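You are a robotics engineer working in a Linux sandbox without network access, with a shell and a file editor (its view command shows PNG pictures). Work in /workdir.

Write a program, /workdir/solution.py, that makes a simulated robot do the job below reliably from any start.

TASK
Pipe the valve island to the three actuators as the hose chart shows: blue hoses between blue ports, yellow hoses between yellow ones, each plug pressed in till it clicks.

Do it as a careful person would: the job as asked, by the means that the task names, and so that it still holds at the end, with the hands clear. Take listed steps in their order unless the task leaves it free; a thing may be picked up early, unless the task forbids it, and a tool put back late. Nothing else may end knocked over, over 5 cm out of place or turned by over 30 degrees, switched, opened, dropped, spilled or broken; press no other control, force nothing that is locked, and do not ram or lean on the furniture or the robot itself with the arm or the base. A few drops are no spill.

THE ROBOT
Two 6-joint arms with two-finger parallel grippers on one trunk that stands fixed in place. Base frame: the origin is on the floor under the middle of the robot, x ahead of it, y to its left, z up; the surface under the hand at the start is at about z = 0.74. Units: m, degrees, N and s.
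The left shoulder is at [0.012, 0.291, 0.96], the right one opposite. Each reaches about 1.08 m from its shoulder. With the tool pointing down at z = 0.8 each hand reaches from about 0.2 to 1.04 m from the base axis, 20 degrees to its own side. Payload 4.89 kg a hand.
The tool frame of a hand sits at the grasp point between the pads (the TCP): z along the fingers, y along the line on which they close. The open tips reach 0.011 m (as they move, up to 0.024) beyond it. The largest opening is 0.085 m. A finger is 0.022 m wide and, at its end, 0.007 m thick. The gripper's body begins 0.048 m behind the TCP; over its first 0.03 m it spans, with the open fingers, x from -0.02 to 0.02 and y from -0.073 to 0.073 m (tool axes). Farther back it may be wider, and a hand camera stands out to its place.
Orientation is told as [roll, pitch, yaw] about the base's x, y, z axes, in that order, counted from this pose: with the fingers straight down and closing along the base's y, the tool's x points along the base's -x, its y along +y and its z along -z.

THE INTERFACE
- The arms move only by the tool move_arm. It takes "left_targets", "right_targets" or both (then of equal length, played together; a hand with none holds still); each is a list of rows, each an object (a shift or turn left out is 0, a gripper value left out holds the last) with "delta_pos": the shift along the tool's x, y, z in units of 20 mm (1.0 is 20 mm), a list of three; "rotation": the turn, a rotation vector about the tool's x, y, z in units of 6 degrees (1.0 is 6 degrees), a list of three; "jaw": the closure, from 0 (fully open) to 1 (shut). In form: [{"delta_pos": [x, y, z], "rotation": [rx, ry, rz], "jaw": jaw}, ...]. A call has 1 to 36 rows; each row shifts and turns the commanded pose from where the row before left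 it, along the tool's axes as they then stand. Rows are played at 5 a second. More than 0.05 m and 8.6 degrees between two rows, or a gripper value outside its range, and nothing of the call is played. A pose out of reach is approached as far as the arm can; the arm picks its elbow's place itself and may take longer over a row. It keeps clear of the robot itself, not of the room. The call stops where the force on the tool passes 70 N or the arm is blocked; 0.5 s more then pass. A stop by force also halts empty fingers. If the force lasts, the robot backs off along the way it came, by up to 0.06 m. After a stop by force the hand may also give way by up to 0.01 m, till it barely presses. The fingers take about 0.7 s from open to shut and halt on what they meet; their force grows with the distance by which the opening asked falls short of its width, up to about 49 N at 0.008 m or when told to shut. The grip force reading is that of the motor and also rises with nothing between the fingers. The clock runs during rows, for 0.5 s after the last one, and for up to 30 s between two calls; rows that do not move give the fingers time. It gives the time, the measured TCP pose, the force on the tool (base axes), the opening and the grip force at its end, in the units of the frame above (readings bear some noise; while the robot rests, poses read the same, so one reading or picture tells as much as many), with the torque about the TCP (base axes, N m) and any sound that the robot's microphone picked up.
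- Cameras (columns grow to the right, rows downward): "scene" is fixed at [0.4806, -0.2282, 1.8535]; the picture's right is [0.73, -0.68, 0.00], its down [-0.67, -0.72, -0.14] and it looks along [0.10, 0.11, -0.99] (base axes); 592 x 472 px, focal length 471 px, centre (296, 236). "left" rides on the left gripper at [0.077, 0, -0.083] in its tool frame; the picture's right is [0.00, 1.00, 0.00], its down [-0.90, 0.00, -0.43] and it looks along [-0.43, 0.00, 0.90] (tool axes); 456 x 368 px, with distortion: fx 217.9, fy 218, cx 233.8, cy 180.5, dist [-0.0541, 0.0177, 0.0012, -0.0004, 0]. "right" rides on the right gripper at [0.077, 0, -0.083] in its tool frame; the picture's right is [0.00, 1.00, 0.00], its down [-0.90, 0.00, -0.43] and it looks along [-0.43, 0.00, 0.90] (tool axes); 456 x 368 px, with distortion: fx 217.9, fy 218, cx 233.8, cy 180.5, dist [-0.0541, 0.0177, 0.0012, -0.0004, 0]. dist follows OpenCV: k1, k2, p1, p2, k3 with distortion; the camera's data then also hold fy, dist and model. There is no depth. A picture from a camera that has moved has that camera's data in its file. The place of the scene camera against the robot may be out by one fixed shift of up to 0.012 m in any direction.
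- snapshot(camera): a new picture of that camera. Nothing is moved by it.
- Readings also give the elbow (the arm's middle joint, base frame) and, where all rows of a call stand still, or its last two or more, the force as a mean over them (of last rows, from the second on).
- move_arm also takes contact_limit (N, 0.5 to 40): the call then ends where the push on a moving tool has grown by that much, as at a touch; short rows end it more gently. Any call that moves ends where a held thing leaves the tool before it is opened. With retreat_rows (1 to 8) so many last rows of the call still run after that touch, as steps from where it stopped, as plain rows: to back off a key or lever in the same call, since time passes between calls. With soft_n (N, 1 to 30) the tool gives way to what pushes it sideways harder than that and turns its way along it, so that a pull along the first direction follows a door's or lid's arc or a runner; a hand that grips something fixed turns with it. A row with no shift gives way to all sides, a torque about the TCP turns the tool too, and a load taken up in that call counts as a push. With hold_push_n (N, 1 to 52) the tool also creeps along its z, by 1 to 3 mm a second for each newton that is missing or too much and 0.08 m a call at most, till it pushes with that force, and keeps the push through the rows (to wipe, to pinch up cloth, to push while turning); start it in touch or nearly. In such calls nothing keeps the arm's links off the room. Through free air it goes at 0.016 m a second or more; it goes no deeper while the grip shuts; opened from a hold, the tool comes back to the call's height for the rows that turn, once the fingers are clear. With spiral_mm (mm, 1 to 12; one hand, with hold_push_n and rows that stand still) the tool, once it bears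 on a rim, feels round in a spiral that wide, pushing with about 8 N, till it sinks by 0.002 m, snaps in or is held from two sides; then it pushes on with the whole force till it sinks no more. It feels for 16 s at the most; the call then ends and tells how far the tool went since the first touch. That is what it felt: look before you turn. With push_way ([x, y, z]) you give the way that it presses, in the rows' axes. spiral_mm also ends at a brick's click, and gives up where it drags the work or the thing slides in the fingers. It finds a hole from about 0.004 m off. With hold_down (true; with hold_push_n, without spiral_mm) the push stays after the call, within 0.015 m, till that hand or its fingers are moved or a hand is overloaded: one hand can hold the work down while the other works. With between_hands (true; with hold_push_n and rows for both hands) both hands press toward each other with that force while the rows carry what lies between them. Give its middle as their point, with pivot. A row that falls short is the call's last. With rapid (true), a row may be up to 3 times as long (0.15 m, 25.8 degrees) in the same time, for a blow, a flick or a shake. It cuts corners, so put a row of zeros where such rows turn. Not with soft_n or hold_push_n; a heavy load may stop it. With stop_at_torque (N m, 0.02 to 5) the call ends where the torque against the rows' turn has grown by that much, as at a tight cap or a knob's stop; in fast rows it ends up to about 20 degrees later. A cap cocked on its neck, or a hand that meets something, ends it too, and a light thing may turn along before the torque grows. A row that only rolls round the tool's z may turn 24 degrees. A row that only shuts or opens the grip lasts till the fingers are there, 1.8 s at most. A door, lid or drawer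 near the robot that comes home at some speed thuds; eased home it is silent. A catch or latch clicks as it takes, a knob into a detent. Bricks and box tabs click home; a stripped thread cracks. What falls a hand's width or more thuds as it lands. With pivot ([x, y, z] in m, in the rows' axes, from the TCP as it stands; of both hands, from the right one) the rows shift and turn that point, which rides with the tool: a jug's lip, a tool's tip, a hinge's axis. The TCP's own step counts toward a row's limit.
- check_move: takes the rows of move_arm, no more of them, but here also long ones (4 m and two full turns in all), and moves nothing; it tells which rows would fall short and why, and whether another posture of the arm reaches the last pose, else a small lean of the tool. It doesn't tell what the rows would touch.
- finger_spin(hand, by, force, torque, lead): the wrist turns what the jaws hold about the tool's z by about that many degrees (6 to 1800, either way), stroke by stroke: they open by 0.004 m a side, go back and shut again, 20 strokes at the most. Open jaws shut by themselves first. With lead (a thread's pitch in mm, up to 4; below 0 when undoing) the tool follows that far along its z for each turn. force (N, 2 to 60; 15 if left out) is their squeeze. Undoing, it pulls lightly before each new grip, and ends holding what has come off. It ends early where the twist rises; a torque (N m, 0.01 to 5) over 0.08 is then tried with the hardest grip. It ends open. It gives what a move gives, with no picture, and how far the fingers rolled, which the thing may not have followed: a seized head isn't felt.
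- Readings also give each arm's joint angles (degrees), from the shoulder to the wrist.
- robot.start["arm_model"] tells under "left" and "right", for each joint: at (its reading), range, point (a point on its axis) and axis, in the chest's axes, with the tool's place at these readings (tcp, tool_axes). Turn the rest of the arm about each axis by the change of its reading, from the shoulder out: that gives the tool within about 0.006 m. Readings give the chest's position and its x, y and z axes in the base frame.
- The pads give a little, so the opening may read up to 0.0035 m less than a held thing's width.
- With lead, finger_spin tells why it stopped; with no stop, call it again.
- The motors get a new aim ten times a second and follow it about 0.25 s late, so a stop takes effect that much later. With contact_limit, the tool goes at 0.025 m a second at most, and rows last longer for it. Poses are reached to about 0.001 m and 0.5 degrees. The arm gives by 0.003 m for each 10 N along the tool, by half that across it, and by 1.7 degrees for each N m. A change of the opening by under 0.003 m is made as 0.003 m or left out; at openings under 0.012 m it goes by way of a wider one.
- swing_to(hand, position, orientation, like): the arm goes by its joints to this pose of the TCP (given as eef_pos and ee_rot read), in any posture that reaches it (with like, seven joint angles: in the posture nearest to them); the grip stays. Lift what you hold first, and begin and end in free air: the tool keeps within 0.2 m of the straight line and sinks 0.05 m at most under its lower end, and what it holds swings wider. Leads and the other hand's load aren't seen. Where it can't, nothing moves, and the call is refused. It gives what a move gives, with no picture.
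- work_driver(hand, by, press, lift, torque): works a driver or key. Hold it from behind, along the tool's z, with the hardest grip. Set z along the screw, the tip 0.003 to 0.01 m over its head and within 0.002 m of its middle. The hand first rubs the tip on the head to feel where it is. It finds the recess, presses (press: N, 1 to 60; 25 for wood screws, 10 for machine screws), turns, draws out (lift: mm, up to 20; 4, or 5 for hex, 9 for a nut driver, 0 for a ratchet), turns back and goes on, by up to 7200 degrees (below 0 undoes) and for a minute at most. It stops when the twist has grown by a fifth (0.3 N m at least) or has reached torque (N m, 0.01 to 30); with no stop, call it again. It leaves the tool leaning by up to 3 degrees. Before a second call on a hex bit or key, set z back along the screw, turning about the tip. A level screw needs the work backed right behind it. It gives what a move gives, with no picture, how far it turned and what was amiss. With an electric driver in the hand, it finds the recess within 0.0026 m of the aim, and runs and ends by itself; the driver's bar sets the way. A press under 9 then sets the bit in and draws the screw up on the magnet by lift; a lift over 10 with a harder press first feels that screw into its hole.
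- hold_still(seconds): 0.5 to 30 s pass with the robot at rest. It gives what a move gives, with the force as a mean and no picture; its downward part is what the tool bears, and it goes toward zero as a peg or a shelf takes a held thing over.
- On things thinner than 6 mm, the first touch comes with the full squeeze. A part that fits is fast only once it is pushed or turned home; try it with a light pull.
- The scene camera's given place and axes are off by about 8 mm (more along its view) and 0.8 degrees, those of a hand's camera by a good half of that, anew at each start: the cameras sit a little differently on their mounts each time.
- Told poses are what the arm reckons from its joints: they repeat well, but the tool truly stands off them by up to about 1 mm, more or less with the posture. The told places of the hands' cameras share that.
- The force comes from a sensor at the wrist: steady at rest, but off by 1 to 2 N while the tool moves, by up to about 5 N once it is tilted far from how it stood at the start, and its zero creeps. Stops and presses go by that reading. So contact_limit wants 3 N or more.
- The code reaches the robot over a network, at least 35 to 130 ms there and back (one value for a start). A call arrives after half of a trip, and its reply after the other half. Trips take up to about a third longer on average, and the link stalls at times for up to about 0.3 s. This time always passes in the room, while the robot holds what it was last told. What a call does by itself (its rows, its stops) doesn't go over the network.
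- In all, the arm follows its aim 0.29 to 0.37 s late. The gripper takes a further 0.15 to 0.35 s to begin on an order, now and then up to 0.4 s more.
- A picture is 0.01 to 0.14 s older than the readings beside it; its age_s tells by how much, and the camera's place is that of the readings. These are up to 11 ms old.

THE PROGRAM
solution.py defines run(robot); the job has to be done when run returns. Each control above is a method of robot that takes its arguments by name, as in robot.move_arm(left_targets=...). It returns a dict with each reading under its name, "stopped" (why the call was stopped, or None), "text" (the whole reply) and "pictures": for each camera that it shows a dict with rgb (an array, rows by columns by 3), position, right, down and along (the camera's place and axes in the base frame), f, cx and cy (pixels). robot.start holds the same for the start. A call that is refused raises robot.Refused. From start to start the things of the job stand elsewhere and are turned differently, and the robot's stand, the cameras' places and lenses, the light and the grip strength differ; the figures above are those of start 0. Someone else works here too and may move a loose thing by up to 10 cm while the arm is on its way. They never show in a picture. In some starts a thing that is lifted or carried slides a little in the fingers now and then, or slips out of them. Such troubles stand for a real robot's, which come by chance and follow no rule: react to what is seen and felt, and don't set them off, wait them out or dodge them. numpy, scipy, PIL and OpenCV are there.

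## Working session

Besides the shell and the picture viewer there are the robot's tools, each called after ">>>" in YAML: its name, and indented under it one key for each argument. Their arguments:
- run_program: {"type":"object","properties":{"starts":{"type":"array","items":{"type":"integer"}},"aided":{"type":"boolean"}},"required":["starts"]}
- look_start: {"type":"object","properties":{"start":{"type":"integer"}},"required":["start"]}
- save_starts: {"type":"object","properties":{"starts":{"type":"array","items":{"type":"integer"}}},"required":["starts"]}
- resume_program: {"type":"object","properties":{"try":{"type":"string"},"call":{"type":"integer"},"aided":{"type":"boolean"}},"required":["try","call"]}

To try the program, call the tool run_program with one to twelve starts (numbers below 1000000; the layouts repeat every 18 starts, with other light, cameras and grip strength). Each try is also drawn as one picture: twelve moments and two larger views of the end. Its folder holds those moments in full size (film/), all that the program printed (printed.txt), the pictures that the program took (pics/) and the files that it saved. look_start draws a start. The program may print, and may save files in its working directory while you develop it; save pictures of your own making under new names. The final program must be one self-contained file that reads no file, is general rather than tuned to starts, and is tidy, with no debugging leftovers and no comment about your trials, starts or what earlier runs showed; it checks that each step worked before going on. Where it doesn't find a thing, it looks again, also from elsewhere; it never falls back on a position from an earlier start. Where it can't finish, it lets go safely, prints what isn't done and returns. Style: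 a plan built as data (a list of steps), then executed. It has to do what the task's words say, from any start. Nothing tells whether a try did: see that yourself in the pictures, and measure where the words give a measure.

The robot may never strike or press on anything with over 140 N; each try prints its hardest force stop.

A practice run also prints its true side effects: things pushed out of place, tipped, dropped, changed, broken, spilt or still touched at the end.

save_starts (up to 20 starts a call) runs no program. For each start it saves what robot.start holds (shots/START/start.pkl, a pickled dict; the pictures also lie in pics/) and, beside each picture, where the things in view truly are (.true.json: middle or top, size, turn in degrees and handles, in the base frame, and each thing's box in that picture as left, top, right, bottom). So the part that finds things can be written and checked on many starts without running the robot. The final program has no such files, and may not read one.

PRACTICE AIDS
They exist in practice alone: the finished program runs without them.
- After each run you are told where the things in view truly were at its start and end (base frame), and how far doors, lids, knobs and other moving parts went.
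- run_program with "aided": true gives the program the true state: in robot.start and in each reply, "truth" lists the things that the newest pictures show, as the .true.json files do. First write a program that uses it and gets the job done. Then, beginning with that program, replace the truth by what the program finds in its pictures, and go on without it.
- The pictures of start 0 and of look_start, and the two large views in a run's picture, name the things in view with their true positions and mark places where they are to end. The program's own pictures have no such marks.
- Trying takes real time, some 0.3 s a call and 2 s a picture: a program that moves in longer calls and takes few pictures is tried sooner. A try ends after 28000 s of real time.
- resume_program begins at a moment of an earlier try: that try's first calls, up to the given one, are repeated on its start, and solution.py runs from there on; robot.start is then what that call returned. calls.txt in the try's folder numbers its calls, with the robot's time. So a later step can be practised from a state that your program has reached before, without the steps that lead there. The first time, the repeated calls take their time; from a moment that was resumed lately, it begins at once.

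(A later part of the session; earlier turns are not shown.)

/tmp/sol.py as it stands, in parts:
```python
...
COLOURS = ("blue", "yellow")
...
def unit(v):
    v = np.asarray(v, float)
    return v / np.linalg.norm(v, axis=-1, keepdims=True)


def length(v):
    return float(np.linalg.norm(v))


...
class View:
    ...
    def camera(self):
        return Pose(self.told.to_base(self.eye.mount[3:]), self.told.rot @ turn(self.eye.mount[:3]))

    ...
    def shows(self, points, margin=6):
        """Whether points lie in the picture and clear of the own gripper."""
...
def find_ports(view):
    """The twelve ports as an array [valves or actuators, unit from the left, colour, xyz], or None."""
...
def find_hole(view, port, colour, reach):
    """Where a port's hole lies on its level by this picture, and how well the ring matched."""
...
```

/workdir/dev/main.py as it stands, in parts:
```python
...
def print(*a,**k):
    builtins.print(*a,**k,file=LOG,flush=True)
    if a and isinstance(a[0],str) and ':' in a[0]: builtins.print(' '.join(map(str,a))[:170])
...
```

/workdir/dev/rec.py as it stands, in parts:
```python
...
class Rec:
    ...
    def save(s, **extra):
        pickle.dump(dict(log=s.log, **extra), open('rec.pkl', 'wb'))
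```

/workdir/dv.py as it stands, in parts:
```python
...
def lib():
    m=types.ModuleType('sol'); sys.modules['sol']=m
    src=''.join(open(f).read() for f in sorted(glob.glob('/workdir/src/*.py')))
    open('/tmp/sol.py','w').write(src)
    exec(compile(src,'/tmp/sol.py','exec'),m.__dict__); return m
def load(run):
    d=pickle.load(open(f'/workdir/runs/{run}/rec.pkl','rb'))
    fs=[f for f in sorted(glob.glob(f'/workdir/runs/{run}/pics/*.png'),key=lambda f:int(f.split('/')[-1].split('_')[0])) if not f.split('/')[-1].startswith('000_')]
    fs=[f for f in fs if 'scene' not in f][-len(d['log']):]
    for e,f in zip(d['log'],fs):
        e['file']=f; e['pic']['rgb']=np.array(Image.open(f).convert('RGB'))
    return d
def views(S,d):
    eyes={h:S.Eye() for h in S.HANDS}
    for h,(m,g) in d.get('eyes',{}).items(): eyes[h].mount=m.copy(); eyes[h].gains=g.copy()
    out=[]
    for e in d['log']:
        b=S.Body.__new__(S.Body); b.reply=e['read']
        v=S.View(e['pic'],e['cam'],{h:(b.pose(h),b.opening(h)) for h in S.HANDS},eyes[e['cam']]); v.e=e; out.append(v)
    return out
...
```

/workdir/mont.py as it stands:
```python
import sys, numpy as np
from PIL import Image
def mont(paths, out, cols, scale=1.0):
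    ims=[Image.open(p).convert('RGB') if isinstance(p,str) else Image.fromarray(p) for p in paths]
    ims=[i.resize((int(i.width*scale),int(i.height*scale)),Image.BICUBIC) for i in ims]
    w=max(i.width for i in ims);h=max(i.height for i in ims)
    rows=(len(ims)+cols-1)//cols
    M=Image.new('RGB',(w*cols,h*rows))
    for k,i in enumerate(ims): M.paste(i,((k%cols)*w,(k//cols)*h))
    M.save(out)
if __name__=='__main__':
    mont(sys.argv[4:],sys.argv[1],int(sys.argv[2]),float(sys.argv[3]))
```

>>> run_program:
  starts: [2,3,7,9,11,12,14,16,17]
  aided: true

```text
start 2: the program ran to its end; ended at 675 s after 424 calls; force stops 0; side effects: none; picture: runs/023_start2/film.png
truly, at the start (base frame, m): blue air hose middle [0.529, 0.181, 0.744]; blue hose plug middle [0.538, -0.007, 0.747], turned -176.0 degrees; blue hose plug middle [0.511, 0.368, 0.747], turned 4.0 degrees; blue air hose middle [0.57, 0.111, 0.744]; blue hose plug middle [0.569, -0.077, 0.747], turned -179.0 degrees; blue hose plug middle [0.561, 0.299, 0.747], turned 1.0 degrees; blue air hose middle [0.599, 0.174, 0.744]; blue hose plug middle [0.616, -0.013, 0.747], turned -173.0 degrees; blue hose plug middle [0.573, 0.36, 0.747], turned 7.0 degrees; yellow air hose middle [0.518, -0.353, 0.744]; yellow hose plug middle [0.517, -0.165, 0.747], turned -1.0 degrees; yellow hose plug middle [0.51, -0.541, 0.747], turned 179.0 degrees; yellow air hose middle [0.57, -0.334, 0.744]; yellow hose plug middle [0.556, -0.146, 0.747], turned 3.0 degrees; yellow hose plug middle [0.575, -0.522, 0.747], turned -177.0 degrees; yellow air hose middle [0.627, -0.375, 0.744]
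truly, at the end (base frame, m): blue air hose middle [0.743, -0.158, 0.908]; blue hose plug middle [0.78, -0.252, 0.834], turned -133.0 degrees; blue hose plug middle [0.688, -0.082, 0.806], turned 109.0 degrees; blue air hose middle [0.741, -0.033, 0.916]; blue hose plug middle [0.78, -0.082, 0.834], turned -133.0 degrees; blue hose plug middle [0.688, -0.008, 0.806], turned 110.0 degrees; blue air hose middle [0.74, -0.039, 0.893]; blue hose plug middle [0.688, -0.156, 0.806], turned 160.0 degrees; blue hose plug middle [0.78, 0.087, 0.835], turned 41.0 degrees; yellow air hose middle [0.741, -0.193, 0.908]; yellow hose plug middle [0.688, -0.118, 0.806], turned 81.0 degrees; yellow hose plug middle [0.78, -0.288, 0.834], turned -161.0 degrees; yellow air hose middle [0.739, -0.063, 0.915]; yellow hose plug middle [0.688, -0.044, 0.807], turned 80.0 degrees; yellow hose plug middle [0.78, -0.118, 0.835], turned -161.0 degrees; yellow air hose middle [0.74, -0.076, 0.892]
done: all plugs were heard to snap home

start 3: the program ran to its end; ended at 733 s after 485 calls; force stops 1, the hardest at 70 N; side effects: none; picture: runs/023_start3/film.png
truly, at the start (base frame, m): blue air hose middle [0.578, 0.109, 0.744]; blue hose plug middle [0.581, -0.079, 0.747], turned -178.0 degrees; blue hose plug middle [0.566, 0.297, 0.747], turned 2.0 degrees; blue air hose middle [0.626, 0.063, 0.744]; blue hose plug middle [0.62, -0.125, 0.747], turned 180.0 degrees; blue hose plug middle [0.621, 0.251, 0.747], turned 0.0 degrees; blue air hose middle [0.755, 0.065, 0.747]; blue hose plug middle [0.776, -0.122, 0.747], turned 2.0 degrees; blue hose plug middle [0.735, 0.253, 0.747], turned 165.0 degrees; yellow air hose middle [0.578, -0.349, 0.744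]; yellow hose plug middle [0.575, -0.161, 0.747], turned 0.0 degrees; yellow hose plug middle [0.573, -0.537, 0.747], turned 180.0 degrees; yellow air hose middle [0.644, -0.308, 0.744]; yellow hose plug middle [0.665, -0.122, 0.747], turned -8.0 degrees; yellow hose plug middle [0.613, -0.494, 0.747], turned 172.0 degrees; yellow air hose middle [0.775, -0.265, 0.747]
truly, at the end (base frame, m): blue air hose middle [0.791, -0.084, 0.917]; blue hose plug middle [0.83, -0.132, 0.834], turned -131.0 degrees; blue hose plug middle [0.738, -0.058, 0.806], turned 109.0 degrees; blue air hose middle [0.79, -0.09, 0.892]; blue hose plug middle [0.738, -0.206, 0.806], turned 161.0 degrees; blue hose plug middle [0.83, 0.037, 0.834], turned 41.0 degrees; blue air hose middle [0.79, -0.209, 0.908]; blue hose plug middle [0.83, -0.302, 0.834], turned -34.0 degrees; blue hose plug middle [0.738, -0.132, 0.806], turned 14.0 degrees; yellow air hose middle [0.79, -0.113, 0.914]; yellow hose plug middle [0.738, -0.094, 0.806], turned 80.0 degrees; yellow hose plug middle [0.83, -0.168, 0.834], turned -174.0 degrees; yellow air hose middle [0.79, -0.126, 0.892]; yellow hose plug middle [0.83, 0.001, 0.834], turned 12.0 degrees; yellow hose plug middle [0.738, -0.242, 0.806], turned 135.0 degrees; yellow air hose middle [0.795, -0.245, 0.908]
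<STOP stopped in row 5 (left hand): the force on the tool passed i @117>
blue hose of valve 2: a plug sits badly in the fingers
yellow hose of valve 2: a plug sits badly in the fingers
done: all plugs were heard to snap home

start 7: the program ran to its end; ended at 663 s after 429 calls; force stops 1, the hardest at 70 N; side effects: none; picture: runs/023_start7/film.png
truly, at the start (base frame, m): blue air hose middle [0.535, 0.112, 0.744]; blue hose plug middle [0.525, -0.076, 0.747], turned 179.0 degrees; blue hose plug middle [0.534, 0.3, 0.747], turned -1.0 degrees; blue air hose middle [0.625, 0.107, 0.744]; blue hose plug middle [0.573, -0.074, 0.747], turned 165.0 degrees; blue hose plug middle [0.668, 0.29, 0.747], turned -15.0 degrees; blue air hose middle [0.662, 0.188, 0.744]; blue hose plug middle [0.612, 0.006, 0.747], turned 165.0 degrees; blue hose plug middle [0.701, 0.372, 0.747], turned -14.0 degrees; yellow air hose middle [0.611, -0.361, 0.745]; yellow hose plug middle [0.566, -0.179, 0.747], turned -169.0 degrees; yellow hose plug middle [0.681, -0.535, 0.748], turned 22.0 degrees; yellow air hose middle [0.592, -0.325, 0.747]; yellow hose plug middle [0.579, -0.138, 0.747], turned 6.0 degrees; yellow hose plug middle [0.573, -0.511, 0.747], turned 172.0 degrees; yellow air hose middle [0.626, -0.296, 0.746]
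truly, at the end (base frame, m): blue air hose middle [0.743, -0.158, 0.909]; blue hose plug middle [0.78, -0.252, 0.834], turned -131.0 degrees; blue hose plug middle [0.688, -0.082, 0.806], turned 110.0 degrees; blue air hose middle [0.74, -0.034, 0.917]; blue hose plug middle [0.688, -0.008, 0.808], turned 109.0 degrees; blue air hose middle [0.738, -0.039, 0.893]; blue hose plug middle [0.688, -0.156, 0.806], turned 160.0 degrees; blue hose plug middle [0.78, 0.087, 0.835], turned 31.0 degrees; yellow air hose middle [0.734, -0.073, 0.892]; yellow hose plug middle [0.78, 0.052, 0.834], turned -145.0 degrees; yellow hose plug middle [0.688, -0.192, 0.806], turned -47.0 degrees; yellow air hose middle [0.739, -0.062, 0.915]; yellow hose plug middle [0.688, -0.044, 0.806], turned 81.0 degrees; yellow hose plug middle [0.78, -0.118, 0.834], turned -161.0 degrees; yellow air hose middle [0.741, -0.192, 0.908]; yellow hose plug middle [0.688, -0.118, 0.806], turned 80.0 degrees
<STOP stopped in row 3 (left hand): the force on the tool passed i @163>
done: all plugs were heard to snap home

start 9: the program ran to its end; ended at 598 s after 389 calls; force stops 0; side effects: none; picture: runs/023_start9/film.png
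truly, at the start (base frame, m): blue air hose middle [0.629, 0.212, 0.744]; blue hose plug middle [0.628, 0.024, 0.747], turned -179.0 degrees; blue hose plug middle [0.621, 0.4, 0.747], turned 1.0 degrees; blue air hose middle [0.68, 0.254, 0.744]; blue hose plug middle [0.676, 0.066, 0.747], turned -180.0 degrees; blue hose plug middle [0.673, 0.442, 0.747], turned 0.0 degrees; blue air hose middle [0.748, 0.229, 0.744]; blue hose plug middle [0.728, 0.042, 0.747], turned 175.0 degrees; blue hose plug middle [0.759, 0.417, 0.747], turned -5.0 degrees; yellow air hose middle [0.63, -0.241, 0.744]; yellow hose plug middle [0.631, -0.053, 0.747], turned -2.0 degrees; yellow hose plug middle [0.62, -0.428, 0.747], turned 178.0 degrees; yellow air hose middle [0.677, -0.188, 0.744]; yellow hose plug middle [0.674, 0.0, 0.747], turned 0.0 degrees; yellow hose plug middle [0.672, -0.376, 0.747], turned 180.0 degrees; yellow air hose middle [0.754, -0.262, 0.744]
truly, at the end (base frame, m): blue air hose middle [0.843, -0.058, 0.908]; blue hose plug middle [0.88, -0.152, 0.834], turned -131.0 degrees; blue hose plug middle [0.788, 0.018, 0.806], turned 109.0 degrees; blue air hose middle [0.841, 0.066, 0.916]; blue hose plug middle [0.88, 0.018, 0.834], turned -128.0 degrees; blue hose plug middle [0.788, 0.092, 0.806], turned 109.0 degrees; blue air hose middle [0.84, 0.061, 0.892]; blue hose plug middle [0.788, -0.056, 0.806], turned 160.0 degrees; blue hose plug middle [0.88, 0.188, 0.834], turned 41.0 degrees; yellow air hose middle [0.841, -0.092, 0.909]; yellow hose plug middle [0.788, -0.018, 0.808], turned 80.0 degrees; yellow hose plug middle [0.88, -0.188, 0.834], turned -162.0 degrees; yellow air hose middle [0.838, 0.037, 0.915]; yellow hose plug middle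 [0.788, 0.056, 0.806], turned 80.0 degrees; yellow hose plug middle [0.88, -0.018, 0.834], turned -162.0 degrees; yellow air hose middle [0.84, 0.024, 0.893]
done: all plugs were heard to snap home

start 11: the program ran to its end; ended at 698 s after 454 calls; force stops 0; side effects: none; picture: runs/023_start11/film.png
truly, at the start (base frame, m): blue air hose middle [0.524, 0.177, 0.744]; blue hose plug middle [0.527, -0.011, 0.747], turned -178.0 degrees; blue hose plug middle [0.513, 0.365, 0.747], turned 2.0 degrees; blue air hose middle [0.577, 0.159, 0.744]; blue hose plug middle [0.572, -0.029, 0.747], turned 180.0 degrees; blue hose plug middle [0.573, 0.347, 0.747], turned 0.0 degrees; blue air hose middle [0.613, 0.223, 0.744]; blue hose plug middle [0.636, 0.036, 0.747], turned -172.0 degrees; blue hose plug middle [0.582, 0.408, 0.747], turned 8.0 degrees; yellow air hose middle [0.522, -0.328, 0.744]; yellow hose plug middle [0.524, -0.14, 0.747], turned -2.0 degrees; yellow hose plug middle [0.511, -0.515, 0.747], turned 178.0 degrees; yellow air hose middle [0.57, -0.313, 0.744]; yellow hose plug middle [0.567, -0.125, 0.747], turned 0.0 degrees; yellow hose plug middle [0.564, -0.501, 0.747], turned 180.0 degrees; yellow air hose middle [0.616, -0.295, 0.744]
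truly, at the end (base frame, m): blue air hose middle [0.742, -0.11, 0.91]; blue hose plug middle [0.78, -0.203, 0.835], turned -133.0 degrees; blue hose plug middle [0.688, -0.032, 0.806], turned 104.0 degrees; blue air hose middle [0.74, 0.016, 0.916]; blue hose plug middle [0.78, -0.032, 0.834], turned -132.0 degrees; blue hose plug middle [0.688, 0.042, 0.806], turned 110.0 degrees; blue air hose middle [0.74, 0.011, 0.892]; blue hose plug middle [0.688, -0.106, 0.806], turned 160.0 degrees; blue hose plug middle [0.78, 0.138, 0.834], turned 42.0 degrees; yellow air hose middle [0.741, -0.143, 0.908]; yellow hose plug middle [0.688, -0.068, 0.806], turned 79.0 degrees; yellow hose plug middle [0.78, -0.239, 0.834], turned -163.0 degrees; yellow air hose middle [0.739, -0.014, 0.915]; yellow hose plug middle [0.688, 0.006, 0.807], turned 81.0 degrees; yellow hose plug middle [0.78, -0.068, 0.834], turned -161.0 degrees; yellow air hose middle [0.74, -0.026, 0.891]
<STOP stopped in row 8 (right hand): the held thing left the tool; @80>
yellow hose of valve 3: a move was stopped: stopped in row 8 (right hand): the held thing left the tool; the commanded pose is now the measured one
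<STOP stopped in row 4 (left hand): the held thing left the tool;  @317>
blue hose of valve 2: a move was stopped: stopped in row 4 (left hand): the held thing left the tool; the commanded pose is now the measured one
done: all plugs were heard to snap home

start 12: the program ran to its end; ended at 750 s after 483 calls; force stops 1, the hardest at 70 N; side effects: none; picture: runs/023_start12/film.png
truly, at the start (base frame, m): blue air hose middle [0.532, 0.081, 0.744]; blue hose plug middle [0.524, -0.107, 0.747], turned 179.0 degrees; blue hose plug middle [0.532, 0.269, 0.747], turned -1.0 degrees; blue air hose middle [0.583, 0.078, 0.744]; blue hose plug middle [0.577, -0.11, 0.747], turned 180.0 degrees; blue hose plug middle [0.579, 0.266, 0.747], turned 0.0 degrees; blue air hose middle [0.646, 0.08, 0.744]; blue hose plug middle [0.631, -0.108, 0.747], turned 177.0 degrees; blue hose plug middle [0.651, 0.267, 0.747], turned -3.0 degrees; yellow air hose middle [0.56, -0.5, 0.744]; yellow hose plug middle [0.518, -0.317, 0.747], turned 11.0 degrees; yellow hose plug middle [0.592, -0.686, 0.747], turned -169.0 degrees; yellow air hose middle [0.625, -0.365, 0.744]; yellow hose plug middle [0.597, -0.179, 0.747], turned 7.0 degrees; yellow hose plug middle [0.644, -0.552, 0.747], turned -173.0 degrees; yellow air hose middle [0.651, -0.125, 0.747]
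truly, at the end (base frame, m): blue air hose middle [0.743, -0.259, 0.909]; blue hose plug middle [0.78, -0.352, 0.834], turned -141.0 degrees; blue hose plug middle [0.688, -0.182, 0.806], turned 102.0 degrees; blue air hose middle [0.74, -0.134, 0.917]; blue hose plug middle [0.78, -0.183, 0.834], turned -132.0 degrees; blue hose plug middle [0.688, -0.108, 0.806], turned 111.0 degrees; blue air hose middle [0.741, -0.139, 0.893]; blue hose plug middle [0.688, -0.256, 0.806], turned 160.0 degrees; blue hose plug middle [0.78, -0.013, 0.835], turned 42.0 degrees; yellow air hose middle [0.739, -0.164, 0.915]; yellow hose plug middle [0.688, -0.144, 0.806], turned 80.0 degrees; yellow hose plug middle [0.78, -0.219, 0.834], turned -161.0 degrees; yellow air hose middle [0.74, -0.176, 0.892]; yellow hose plug middle [0.78, -0.049, 0.834], turned 12.0 degrees; yellow hose plug middle [0.688, -0.292, 0.806], turned 133.0 degrees; yellow air hose middle [0.743, -0.293, 0.908]
<STOP stopped in row 3 (right hand): the force on the tool passed  @401>
yellow hose of valve 2: a plug sits badly in the fingers
done: all plugs were heard to snap home

start 14: the program ran to its end; ended at 676 s after 434 calls; force stops 0; side effects: none; picture: runs/023_start14/film.png
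truly, at the start (base frame, m): blue air hose middle [0.537, 0.165, 0.744]; blue hose plug middle [0.526, -0.023, 0.747], turned 178.0 degrees; blue hose plug middle [0.539, 0.353, 0.747], turned -2.0 degrees; blue air hose middle [0.581, 0.134, 0.744]; blue hose plug middle [0.576, -0.054, 0.747], turned 180.0 degrees; blue hose plug middle [0.576, 0.322, 0.747], turned 0.0 degrees; blue air hose middle [0.727, 0.112, 0.744]; blue hose plug middle [0.726, -0.076, 0.747], turned -179.0 degrees; blue hose plug middle [0.719, 0.3, 0.747], turned 1.0 degrees; yellow air hose middle [0.525, -0.358, 0.744]; yellow hose plug middle [0.527, -0.17, 0.747], turned -2.0 degrees; yellow hose plug middle [0.513, -0.546, 0.747], turned 178.0 degrees; yellow air hose middle [0.554, -0.271, 0.744]; yellow hose plug middle [0.525, -0.085, 0.747], turned 8.0 degrees; yellow hose plug middle [0.573, -0.458, 0.747], turned -173.0 degrees; yellow air hose middle [0.681, -0.328, 0.746]
truly, at the end (base frame, m): blue air hose middle [0.741, -0.033, 0.916]; blue hose plug middle [0.78, -0.082, 0.834], turned -128.0 degrees; blue hose plug middle [0.688, -0.008, 0.806], turned 111.0 degrees; blue air hose middle [0.739, -0.039, 0.893]; blue hose plug middle [0.688, -0.156, 0.806], turned 159.0 degrees; blue hose plug middle [0.78, 0.088, 0.834], turned 33.0 degrees; blue air hose middle [0.747, -0.154, 0.907]; blue hose plug middle [0.78, -0.252, 0.834], turned -133.0 degrees; blue hose plug middle [0.688, -0.082, 0.806], turned 93.0 degrees; yellow air hose middle [0.741, -0.193, 0.909]; yellow hose plug middle [0.688, -0.118, 0.807], turned 81.0 degrees; yellow hose plug middle [0.78, -0.288, 0.834], turned -160.0 degrees; yellow air hose middle [0.739, -0.063, 0.915]; yellow hose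 plug middle [0.688, -0.044, 0.806], turned 80.0 degrees; yellow hose plug middle [0.78, -0.118, 0.834], turned -162.0 degrees; yellow air hose middle [0.738, -0.075, 0.892]
blue hose of valve 2: a plug sits badly in the fingers
done: all plugs were heard to snap home

start 16: the program ran to its end; ended at 727 s after 457 calls; force stops 0; side effects: none; picture: runs/023_start16/film.png
truly, at the start (base frame, m): blue air hose middle [0.535, 0.112, 0.744]; blue hose plug middle [0.526, -0.076, 0.747], turned 179.0 degrees; blue hose plug middle [0.535, 0.3, 0.747], turned -1.0 degrees; blue air hose middle [0.618, 0.198, 0.744]; blue hose plug middle [0.592, 0.011, 0.747], turned 174.0 degrees; blue hose plug middle [0.635, 0.385, 0.747], turned -6.0 degrees; blue air hose middle [0.706, 0.114, 0.744]; blue hose plug middle [0.739, -0.071, 0.747], turned -169.0 degrees; blue hose plug middle [0.665, 0.298, 0.747], turned 11.0 degrees; yellow air hose middle [0.529, -0.344, 0.744]; yellow hose plug middle [0.51, -0.157, 0.747], turned 4.0 degrees; yellow hose plug middle [0.538, -0.532, 0.747], turned -176.0 degrees; yellow air hose middle [0.619, -0.263, 0.744]; yellow hose plug middle [0.582, -0.079, 0.747], turned 10.0 degrees; yellow hose plug middle [0.648, -0.449, 0.747], turned -170.0 degrees; yellow air hose middle [0.609, -0.351, 0.745]
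truly, at the end (base frame, m): blue air hose middle [0.74, -0.033, 0.917]; blue hose plug middle [0.78, -0.082, 0.834], turned -133.0 degrees; blue hose plug middle [0.688, -0.008, 0.806], turned 110.0 degrees; blue air hose middle [0.74, -0.039, 0.892]; blue hose plug middle [0.688, -0.156, 0.806], turned 164.0 degrees; blue hose plug middle [0.78, 0.088, 0.834], turned 41.0 degrees; blue air hose middle [0.746, -0.156, 0.907]; blue hose plug middle [0.78, -0.252, 0.834], turned -129.0 degrees; blue hose plug middle [0.688, -0.082, 0.806], turned 82.0 degrees; yellow air hose middle [0.742, -0.191, 0.908]; yellow hose plug middle [0.688, -0.118, 0.806], turned 80.0 degrees; yellow hose plug middle [0.78, -0.288, 0.834], turned -160.0 degrees; yellow air hose middle [0.74, -0.076, 0.892]; yellow hose plug middle [0.78, 0.051, 0.834], turned 12.0 degrees; yellow hose plug middle [0.688, -0.192, 0.806], turned 135.0 degrees; yellow air hose middle [0.739, -0.063, 0.915]
blue hose of valve 2: a plug sits badly in the fingers
done: all plugs were heard to snap home

start 17: the program ran to its end; ended at 2333 s after 1438 calls; force stops 0; side effects: none; picture: runs/023_start17/film.png
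truly, at the start (base frame, m): blue air hose middle [0.62, 0.102, 0.744]; blue hose plug middle [0.62, -0.086, 0.747], turned -179.0 degrees; blue hose plug middle [0.611, 0.29, 0.747], turned 1.0 degrees; blue air hose middle [0.652, 0.164, 0.744]; blue hose plug middle [0.663, -0.024, 0.747], turned -175.0 degrees; blue hose plug middle [0.632, 0.351, 0.747], turned 5.0 degrees; blue air hose middle [0.727, 0.182, 0.744]; blue hose plug middle [0.723, -0.006, 0.747], turned -180.0 degrees; blue hose plug middle [0.722, 0.37, 0.747], turned 0.0 degrees; yellow air hose middle [0.627, -0.368, 0.744]; yellow hose plug middle [0.608, -0.181, 0.747], turned 4.0 degrees; yellow hose plug middle [0.637, -0.556, 0.747], turned -176.0 degrees; yellow air hose middle [0.7, -0.254, 0.744]; yellow hose plug middle [0.728, -0.068, 0.747], turned -10.0 degrees; yellow hose plug middle [0.663, -0.438, 0.747], turned 170.0 degrees; yellow air hose middle [0.776, -0.318, 0.745]
truly, at the end (base frame, m): blue air hose middle [0.801, -0.099, 0.856]; blue hose plug middle [0.905, -0.179, 0.793], turned -136.0 degrees; blue hose plug middle [0.734, -0.015, 0.76], turned 116.0 degrees; blue air hose middle [0.841, -0.034, 0.916]; blue hose plug middle [0.88, -0.083, 0.834], turned -133.0 degrees; blue hose plug middle [0.788, -0.008, 0.806], turned 110.0 degrees; blue air hose middle [0.84, -0.039, 0.893]; blue hose plug middle [0.788, -0.156, 0.806], turned 161.0 degrees; blue hose plug middle [0.88, 0.088, 0.834], turned 37.0 degrees; yellow air hose middle [0.838, -0.063, 0.915]; yellow hose plug middle [0.788, -0.044, 0.806], turned 81.0 degrees; yellow hose plug middle [0.88, -0.118, 0.834], turned -159.0 degrees; yellow air hose middle [0.844, -0.076, 0.89]; yellow hose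 plug middle [0.88, 0.051, 0.834], turned 13.0 degrees; yellow hose plug middle [0.788, -0.192, 0.806], turned 136.0 degrees; yellow air hose middle [0.724, 0.053, 0.748]
blue hose of valve 2: a plug does not stand in its port
blue hose of valve 2: a plug does not stand in its port
blue hose of valve 2: a plug does not stand in its port
blue hose of valve 2: a plug does not stand in its port
blue hose of valve 2: the hanging plug was not found
blue hose of valve 2: the hanging plug was not found
blue hose of valve 2: the hanging plug was not found
blue hose of valve 2: the hanging plug was not found
blue hose of valve 2: the hanging plug was not found
blue hose of valve 2: the hanging plug was not found
blue hose of valve 2: the hanging plug was not found
blue hose of valve 2: the hanging plug was not found
yellow hose of valve 2: a plug does not stand in its port
yellow hose of valve 2: a plug does not stand in its port
yellow hose of valve 2: a plug does not stand in its port
yellow hose of valve 2: a plug does not stand in its port
yellow hose of valve 2: a plug does not stand in its port
yellow hose of valve 2: a plug does not stand in its port
yellow hose of valve 2: a plug does not stand in its port
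yellow hose of valve 2: a plug does not stand in its port
yellow hose of valve 2: a plug does not stand in its port
yellow hose of valve 2: a plug does not stand in its port
yellow hose of valve 2: a plug does not stand in its port
yellow hose of valve 2: a plug does not stand in its port
not done: blue hose of valve 2, yellow hose of valve 2
```

```bash
cd /workdir && cp -r src bak/023 && grep -n "valve 2 " runs/023_start17/log.txt; sed -n '/^blue hose of valve 2 /,$p' runs/023_start17/log.txt | cut -c1-260 | head -90
```

```text
30:blue hose of valve 2 474.6 321
76:yellow hose of valve 2 1113.1 723
blue hose of valve 2 474.6 321
 pick left 50 [0.613 0.285] 91
 grip l 15.9 fwd 0.8 up 1.3 1deg m0.93 grip r 14.0 fwd -1.6 up 1.2 2deg m0.79 hover l 0.0 0.05 hover r 0.2 0.02 [3.0 3.4] in l [ 0.3 -0.5]
 [11.1 11.1] in r [-1.9 -1.9]
 22N/2.8 27N/3.9 l
 depth 6.7 30N/0.2 30N/0.1 r
 depth 11.0 neck 0.0089 30N/1.3 34N/1.8 43N/1.8 38N/6.3 l snap
 neck 0.0blue hose of valve 2: a plug does not stand in its port
 at call 378
<pop @382 unplug> grip l 15.9 fwd 0.4 up 0.2 0deg m0.92 grip r 14.0 fwd -0.1 up 0.3 2deg m0.80 hover l 0.1 0.05 hover r -0.3 0.03 [-0.8 -0.8] [-0.6 -0.6] [3.0 3.1] in l [-1.3 -0.2]
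 [1.0 1.0] [1.1 1.0] [10.9 10.9] in r [-3.7  0.1]
 23N/1.8 24N/4.5 l
 depth 7.2 30N/0.5 32N/0.6 r
 depth 11.1 neck 0.0084 30N/0.2 35N/0.8 37N/5.4 l snap
 neck 0.0blue hose of valve 2: a plug does not stand in its port
 at call 445
<pop @449 unplug> grip l 15.9 fwd 0.8 up -4.8 1deg m0.93 grip r 14.0 fwd -0.3 up 0.5 2deg m0.82 hover l 0.1 0.08 hover r 0.3 0.03 [2.4 2.6] in l [-0.8  0.1]
 [1.1 1.1] [1.4 1.0] [1.2 1.1] [1.4 8.9] in r [-2.4 -2.4]
 22N/2.7 26N/4.6 l
 depth 6.7 26N/2.2 30N/2.2 r
 depth 11.2 neck 0.0089 30N/0.2 35N/0.7 43N/0.8 38N/5.2 l snap
 neck 0.0blue hose of valve 2: a plug does not stand in its port
 at call 510
<pop @514 unplug> grip l 15.9 fwd -0.0 up 0.4 1deg m0.91 grip r 14.0 fwd -0.3 up -0.0 1deg m0.83 hover l 0.3 0.06 hover r 0.1 0.03 [-0.6 -0.5] [-0.1 2.4] in l [ 1.4 -0.3]
 [0.9 0.9] [1.0 1.0] [11.2 11.2] in r [-2.7 -0.3]
 20N/3.3 26N/4.8 l
 depth 6.8 31N/0.6 29N/0.3 r
 depth 10.8 neck 0.0089 31N/-0.1 34N/0.8 37N/5.2 l snap
 neck 0.0blue hose of valve 2: a plug does not stand in its port
 at call 574
<pop @578 unplug>blue hose of valve 2: the hanging plug was not found
 at call 600
blue hose of valve 2: the hanging plug was not found
 at call 617
blue hose of valve 2: the hanging plug was not found
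 at call 634
blue hose of valve 2: the hanging plug was not found
 at call 651
blue hose of valve 2: the hanging plug was not found
 at call 668
blue hose of valve 2: the hanging plug was not found
 at call 685
blue hose of valve 2: the hanging plug was not found
 at call 702
blue hose of valve 2: the hanging plug was not found
 at call 719
yellow hose of valve 2 1113.1 723
 pick right 50 [ 0.855 -0.506] 298
 grip l 14.9 fwd 2.0 up 2.4 1deg m0.97 grip r 15.9 fwd 1.5 up 1.0 1deg m0.98 hover l 1.2 0.06 hover r 0.2 0.06 [3.0 3.9] in l [-0.5 -0.7]
 [1.4 1.4] [1.4 1.4] [11.5 11.5] in r [-3.1 -0.4]
 22N/2.4 26N/4.2 l
 depth 7.7 31N/0.4 30N/0.7 r
 depth 11.9 neck 0.0089 27N/2.2 31N/4.9 l snap
 neck 0.0yellow hose of valve 2: a plug does not stand in its port
 at call 793
<pop @797 unplug> grip l 14.0 fwd -0.3 up 0.5 1deg m0.97 grip r 14.0 fwd -0.4 up 0.4 3deg m0.98 hover l 1.4 0.07 hover r 0.2 0.05 [2.6 3.1] in l [-0.6 -0.5]
 [1.3 1.3] [1.2 1.3] [11.3 11.3] in r [-3.1 -0.3]
 21N/2.4 27N/4.7 l
 depth 7.6 30N/0.7 30N/0.7 r
 depth 11.3 neck 0.0084 26N/3.8 l snap
 neck 0.0yellow hose of valve 2: a plug does not stand in its port
 at call 848
<pop @852 unplug> grip l 14.0 fwd -0.4 up 0.8 0deg m0.98 grip r 14.0 fwd -1.4 up 1.2 2deg m0.98 hover l 0.7 0.08 hover r -0.2 0.08 [1.9 2.9] in l [ 0.2 -0.6]
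 [11.1 11.1] in r [-1.4  0.8]
 20N/3.2 26N/5.5 l
 depth 8.1 33N/0.2 31N/0.0 r
 depth 11.0 neck 0.0084 28N/1.8 30N/3.8 l snap
 neck 0.0yellow hose of valve 2: a plug does not stand in its port
 at call 898
<pop @902 unplug> grip l 14.0 fwd 0.3 up 0.9 0deg m0.98 grip r 14.0 fwd -0.9 up 0.6 2deg m0.98 hover l 1.0 0.07 hover r 0.2 0.08 [2.4 2.8] in l [-0.7 -0.8]
 [1.3 1.3] [1.2 1.2] [11.3 11.3] in r [-2.6 -0.3]
 20N/3.6 26N/5.1 l
 depth 7.5 32N/0.2 30N/0.2 r
 depth 11.4 neck 0.0084 30N/0.2 28N/4.1 l snap
 neck 0.0yellow hose of valve 2: a plug does not stand in its port
 at call 954
<pop @958 unplug> grip l 14.0 fwd -1.1 up 0.3 0deg m0.98 grip r 14.0 fwd -1.0 up 0.2 3deg m0.98 hover l 1.4 0.07 hover r -0.1 0.08 [-0.4 -0.4] [-0.4 -0.5] [-0.6 -0.6] [-0.5 -0.5] [-0.4 -0.4] [1.5 2.8] in l [ 0.3 -1. ]
 [0.6 0.6] [0.7 0.7] [10.6 10.6] in r [-2.1 -0.5]
 19N/3.9 27N/5.1 l
 depth 7.6 29N/0.3 32N/0.3 r
 depth 10.8 neck 0.0084 29N/1.0 31N/4.0 l snap
 neck 0.0yellow hose of valve 2: a plug does not stand in its port
 at call 1025
<pop @1029 unplug> grip l 14.0 fwd 0.1 up 1.0 0deg m0.97 grip r 14.0 fwd -0.2 up 0.6 2deg m0.98 hover l 1.2 0.07 hover r -0.5 0.01 [-0.9 2.6] in l [-0.2 -0.5]
 [10.9 10.9] in r [-2.5  0.5]
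 21N/2.9 25N/5.3 l
 depth 7.7 32N/1.1 30N/1.1 r
 depth 11.1 neck 0.0084 29N/1.1 31N/3.7 l snap
 neck 0.0yellow hose of valve 2: a plug does not stand in its port
 at call 1075
```

View /workdir/runs/023_start17/film.png

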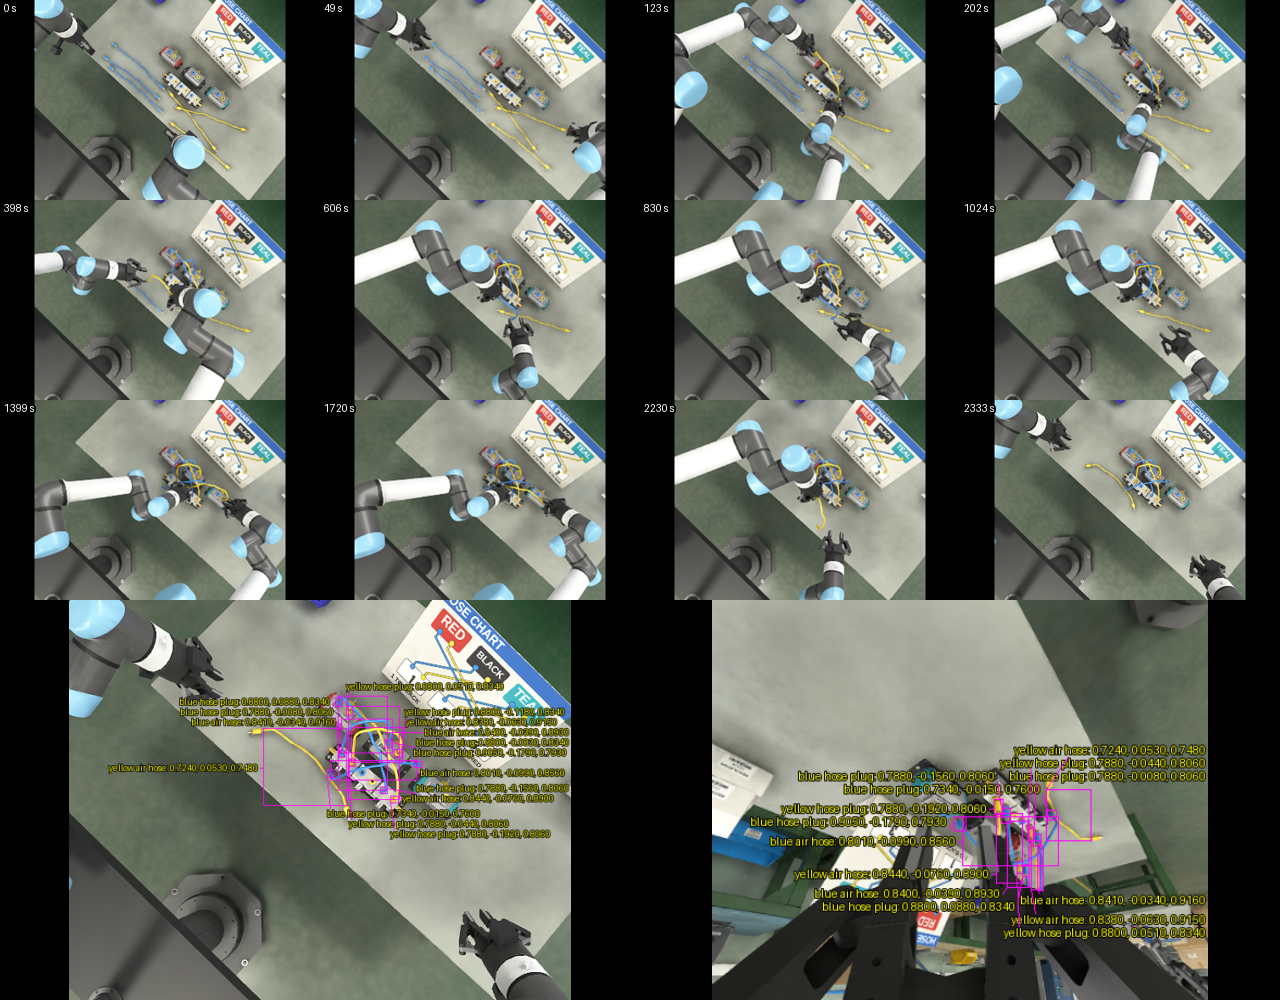

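```bash
cd /workdir && python3 - <<'E'
from dv import *
import os
for run in ['022_start17','023_start17','023_start9']:
    d=load(run); print(run); print(d['ports'].reshape(12,3)); print(d['eyes'])
    print([(t['name'],t.get('centre')) for t in d['end'] if 'hose' not in t['name']])
E
```

```text
022_start17
[[ 0.7889 -0.0078  0.7965]
 [ 0.789  -0.0438  0.7965]
 [ 0.7889 -0.0818  0.7965]
 [ 0.7889 -0.1178  0.7965]
 [ 0.7889 -0.1557  0.7965]
 [ 0.7888 -0.1918  0.7965]
 [ 0.8809  0.0882  0.8244]
 [ 0.881   0.0521  0.8244]
 [ 0.8811 -0.0819  0.8244]
 [ 0.881  -0.118   0.8244]
 [ 0.8809 -0.2521  0.8244]
 [ 0.8806 -0.2878  0.8244]]
{'left': (array([-0.0061,  0.0029, -0.0015,  0.0025,  0.0005, -0.0051]), array([0.838 , 0.8513, 0.9444], dtype=float32)), 'right': (array([-0.0043,  0.0115,  0.0072,  0.0052, -0.0011, -0.0024]), array([0.8161, 0.8287, 0.918 ], dtype=float32))}
[]
023_start17
[[ 0.789  -0.0078  0.7964]
 [ 0.7891 -0.0437  0.7964]
 [ 0.789  -0.0817  0.7964]
 [ 0.789  -0.1177  0.7964]
 [ 0.789  -0.1557  0.7964]
 [ 0.7889 -0.1917  0.7964]
 [ 0.8811  0.0882  0.8243]
 [ 0.8811  0.0523  0.8243]
 [ 0.8811 -0.0819  0.8243]
 [ 0.881  -0.1179  0.8243]
 [ 0.8723 -0.2606  0.8243]
 [ 0.8723 -0.2966  0.8243]]
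{'left': (array([-0.008 ,  0.0023, -0.0013,  0.0027, -0.0002, -0.005 ]), array([0.838 , 0.8513, 0.9444], dtype=float32)), 'right': (array([-0.0047,  0.0112,  0.0086,  0.0054, -0.0013, -0.0022]), array([0.816 , 0.8285, 0.9178], dtype=float32))}
[]
023_start9
[[ 0.7873  0.0914  0.7969]
 [ 0.7873  0.0556  0.7969]
 [ 0.7872  0.0179  0.7969]
 [ 0.7872 -0.0179  0.7969]
 [ 0.7872 -0.0558  0.7969]
 [ 0.7872 -0.0917  0.7969]
 [ 0.8785  0.187   0.8247]
 [ 0.8788  0.151   0.8247]
 [ 0.8788  0.0179  0.8247]
 [ 0.8787 -0.0179  0.8247]
 [ 0.8788 -0.1514  0.8247]
 [ 0.8788 -0.1875  0.8247]]
{'left': (array([ 0.0056, -0.0043,  0.0007,  0.0048, -0.0024,  0.0007]), array([0.9821, 1.0094, 1.0795], dtype=float32)), 'right': (array([-0.0075, -0.0039,  0.0027, -0.0006, -0.0029,  0.0006]), array([0.8682, 0.8497, 0.8912], dtype=float32))}
[]
```

```bash
cd /workdir && cat > t9.py <<'E'
from dv import *
import os
S=lib()
for run in sorted(r for r in os.listdir('runs') if r[:3] in('021','022','023')):
    d=load(run); V=[v for v in views(S,d) if 'survey' in v.e['who']]
    for v in V: v.eye.mount[:]=0
    ov=V[2]; p=S.find_ports(ov); k=2
    while p is None: k+=1; ov=V[k]; p=S.find_ports(ov)
    err=(p-d['ports']).reshape(12,3)[::2,:2]*1000
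    for h,(m,g) in d['eyes'].items():
        for v in V:
            if v.hand==h: v.eye.mount=m.copy()
    places=d['ports'].reshape(12,3); cnt=np.zeros(12,int); res=[[] for _ in range(12)]
    for v in [ov]+V[-10:]:
        steep=S.unit(v.camera.pos-places)[:,2]>.6
        for i in np.flatnonzero(steep&v.shows(places,14)):
            h,m=S.find_hole(v,places[i],S.COLOURS[i%2],.003)
            if m>.6: cnt[i]+=1; res[i].append(1000*S.length(h-places[i]))
    print(run,len(V),k,' '.join('%.0f,%.0f'%tuple(e) for e in err),'|',cnt,' '.join('%.1f'%np.median(r) if r else '-' for r in res))
E
python3 t9.py 2>&1
```

```text
021_start0 14 2 -5,-1 -6,1 -5,3 -9,-4 -9,1 -7,3 | [ 8  9 10 11  9  7  3  4 11 11  3  2] 0.0 0.2 0.2 0.2 0.2 0.0 0.2 0.0 0.2 0.2 0.0 0.1
021_start4 14 2 4,1 3,2 3,2 6,-1 3,-0 1,4 | [ 7  9 10  9  8  7  3  3 11 11  3  3] 0.0 0.2 0.2 0.2 0.2 0.3 0.2 0.2 0.4 0.4 0.3 0.2
022_start1 14 2 -8,-5 -8,-5 -8,-4 -8,-6 -9,-5 -9,-3 | [ 7  9 11 11  9  7  3  3 10 11  3  2] 0.3 0.3 0.2 0.3 0.2 0.3 0.5 0.5 0.2 0.5 0.2 0.4
022_start10 14 2 1,-2 2,-0 1,3 -1,-6 -1,-1 -3,3 | [ 8  9 11 11  9  7  3  4 11 11  3  3] 0.3 0.3 0.4 0.3 0.3 0.3 0.4 0.4 0.4 0.4 0.5 0.2
022_start13 14 2 -3,1 -3,3 -4,5 -6,-2 -7,3 -7,6 | [ 8  9 11 11  8  6  2  3  9  7  2  2] 0.2 0.0 0.2 0.0 0.2 0.1 0.1 0.0 0.2 0.0 0.1 0.1
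022_start15 15 3 -11,-8 -10,-6 -10,-4 -13,-10 -13,-6 -12,1 | [ 7 10 11 11 10  7  2  2  7  8  2  2] 0.2 0.2 0.2 0.2 0.3 0.2 0.3 0.4 0.2 0.3 0.0 0.0
022_start17 14 2 -4,-11 -4,-9 -3,-8 -7,-12 -5,-9 -8,-7 | [ 8  8 11 10  9  6  2  2  8  9  4  2] 0.0 0.3 0.3 0.3 0.2 0.3 0.1 0.1 0.2 0.4 0.2 0.1
022_start5 14 2 -3,-2 -3,0 -3,3 -6,-4 -5,0 -5,5 | [ 8  9 11 11  8  6  4  4 11  8  2  2] 0.3 0.3 0.3 0.3 0.3 0.3 0.2 0.2 0.4 0.4 0.2 0.1
022_start6 14 2 -2,-1 -4,-0 -4,-0 -0,-0 -3,-1 -4,-2 | [ 8  9 10 10  9  7  2  3 11 11  2  2] 0.4 0.2 0.4 0.3 0.3 0.3 0.4 0.4 0.4 0.4 0.3 0.3
022_start8 14 2 -4,-8 -6,-6 -6,-5 -5,-11 -8,-7 -9,-3 | [ 7  9 11 10  9  7  2  3 11 11  3  3] 0.2 0.2 0.2 0.2 0.2 0.3 0.0 0.4 0.4 0.3 0.2 0.2
023_start11 14 2 -2,5 -2,5 -0,7 -1,7 -1,7 -0,7 | [ 8  9 11 10  9  7  3  5 11 11  2  3] 0.2 0.4 0.4 0.3 0.4 0.2 0.3 0.0 0.4 0.5 0.3 0.3
023_start12 14 2 -7,-0 -7,-2 -7,-4 -4,1 -4,-3 -5,-6 | [ 8  9 10  9  9  6  4  4 10 10  2  2] 0.3 0.4 0.4 0.3 0.2 0.1 0.3 0.3 0.2 0.3 0.3 0.2
023_start14 14 2 -6,-2 -5,-2 -5,2 -8,-4 -7,0 -8,6 | [ 7  9 11 11  9  7  3  3 11 10  3  3] 0.2 0.2 0.3 0.0 0.2 0.2 0.0 0.2 0.3 0.2 0.2 0.2
023_start16 14 2 -5,-5 -3,-6 -4,-6 -3,-1 -3,-4 -2,-6 | [ 8  9 10  9  9  7  2  4 10 11  2  2] 0.3 0.3 0.3 0.3 0.2 0.2 0.0 0.4 0.2 0.4 0.0 0.0
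023_start17 14 2 -5,-11 -4,-10 -3,-8 -8,-13 -4,-10 0,0 | [ 8  8 11 10  9  6  2  2  8  9  0  0] 0.2 0.2 0.4 0.2 0.3 0.2 0.3 0.3 0.3 0.0 - -
023_start2 14 2 -2,-4 -1,-1 -2,1 -7,-6 -6,-0 -4,4 | [ 8  9 11 11  9  7  3  3 11 11  3  2] 0.2 0.2 0.2 0.0 0.2 0.2 0.0 0.2 0.2 0.2 0.2 0.0
023_start3 14 2 1,-6 1,-5 1,-4 -1,-6 3,-4 4,-5 | [ 8  9 10 10  8  7  4  4  9 10  3  2] 0.2 0.3 0.3 0.4 0.4 0.3 0.1 0.3 0.2 0.2 0.4 0.1
023_start7 14 2 -6,-6 -6,-6 -7,-4 -7,-9 -8,-5 -10,-1 | [ 7  9 10 11  9  7  2  3 10 11  2  2] 0.2 0.2 0.4 0.4 0.4 0.3 0.3 0.3 0.4 0.6 0.2 0.2
023_start9 14 2 -4,1 -4,1 -3,2 -4,1 -3,2 -3,3 | [ 8  9 11 11  9  7  2  3 10  9  3  2] 0.3 0.4 0.4 0.3 0.3 0.3 0.3 0.4 0.4 0.4 0.4 0.4
```

```bash
cd /workdir && python3 - <<'E'
from dv import *
S=lib(); d=load('023_start17'); V=views(S,d)
sel=[v for v in V if 578<v.e['call']<620]
for v in sel:
    print(v.e['call'],v.e['who'][2],v.hand,v.hands['left'][0].pos,v.hands['left'][1],[ (np.array(t['centre'])) for t in v.e['truth'] if t['name']=='blue hose plug' and abs(t['centre'][2]-.806)>.002 and abs(t['centre'][2]-.834)>.002])
ims=[v.raw for v in sel[:6]]
Image.fromarray(np.vstack([np.hstack(ims[:3]),np.hstack(ims[3:6])])).save('v/b.png')
E
sed -n '574,586p' runs/023_start17/calls.txt
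```

```text
588 look right [ 0.6839 -0.1007  1.0683] 0.014 [array([ 0.878, -0.019,  0.905]), array([ 0.684, -0.103,  1.036])]
590 look right [ 0.6838 -0.1005  1.0685] 0.014 [array([ 0.878, -0.019,  0.905]), array([ 0.684, -0.103,  1.036])]
592 look right [ 0.684  -0.1006  1.0684] 0.014 [array([ 0.878, -0.019,  0.905]), array([ 0.684, -0.103,  1.036])]
594 look right [ 0.6838 -0.1007  1.0684] 0.014 [array([ 0.878, -0.019,  0.905]), array([ 0.684, -0.103,  1.036])]
596 look right [ 0.684  -0.1006  1.0683] 0.014 [array([ 0.878, -0.019,  0.905]), array([ 0.684, -0.103,  1.036])]
598 look right [ 0.6839 -0.1006  1.0684] 0.014 [array([ 0.878, -0.019,  0.905]), array([ 0.684, -0.103,  1.036])]
600 look right [ 0.684  -0.1006  1.0683] 0.014 [array([ 0.878, -0.019,  0.905]), array([ 0.684, -0.103,  1.036])]
605 look right [ 0.6839 -0.1007  1.0684] 0.014 [array([ 0.877, -0.019,  0.905]), array([ 0.684, -0.103,  1.036])]
607 look right [ 0.6838 -0.1006  1.0684] 0.014 [array([ 0.877, -0.019,  0.905]), array([ 0.684, -0.103,  1.036])]
609 look right [ 0.6841 -0.1005  1.0683] 0.014 [array([ 0.877, -0.019,  0.905]), array([ 0.684, -0.103,  1.036])]
611 look right [ 0.6838 -0.1007  1.0684] 0.014 [array([ 0.877, -0.019,  0.905]), array([ 0.684, -0.103,  1.036])]
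613 look right [ 0.6839 -0.1006  1.0684] 0.014 [array([ 0.877, -0.019,  0.905]), array([ 0.684, -0.103,  1.036])]
615 look right [ 0.6838 -0.1006  1.0684] 0.014 [array([ 0.878, -0.019,  0.905]), array([ 0.684, -0.103,  1.036])]
617 look right [ 0.6839 -0.1006  1.0683] 0.014 [array([ 0.878, -0.019,  0.905]), array([ 0.684, -0.103,  1.036])]
574 899.2 s move_arm
575 900.5 s move_arm
576 901.8 s move_arm
577 903.2 s move_arm
578 906.3 s move_arm
579 907.6 s move_arm
580 908.9 s move_arm
581 910.4 s move_arm
582 913.5 s move_arm
583 914.7 s move_arm
584 917.8 s move_arm
585 921.1 s move_arm
586 922.8 s move_arm
```

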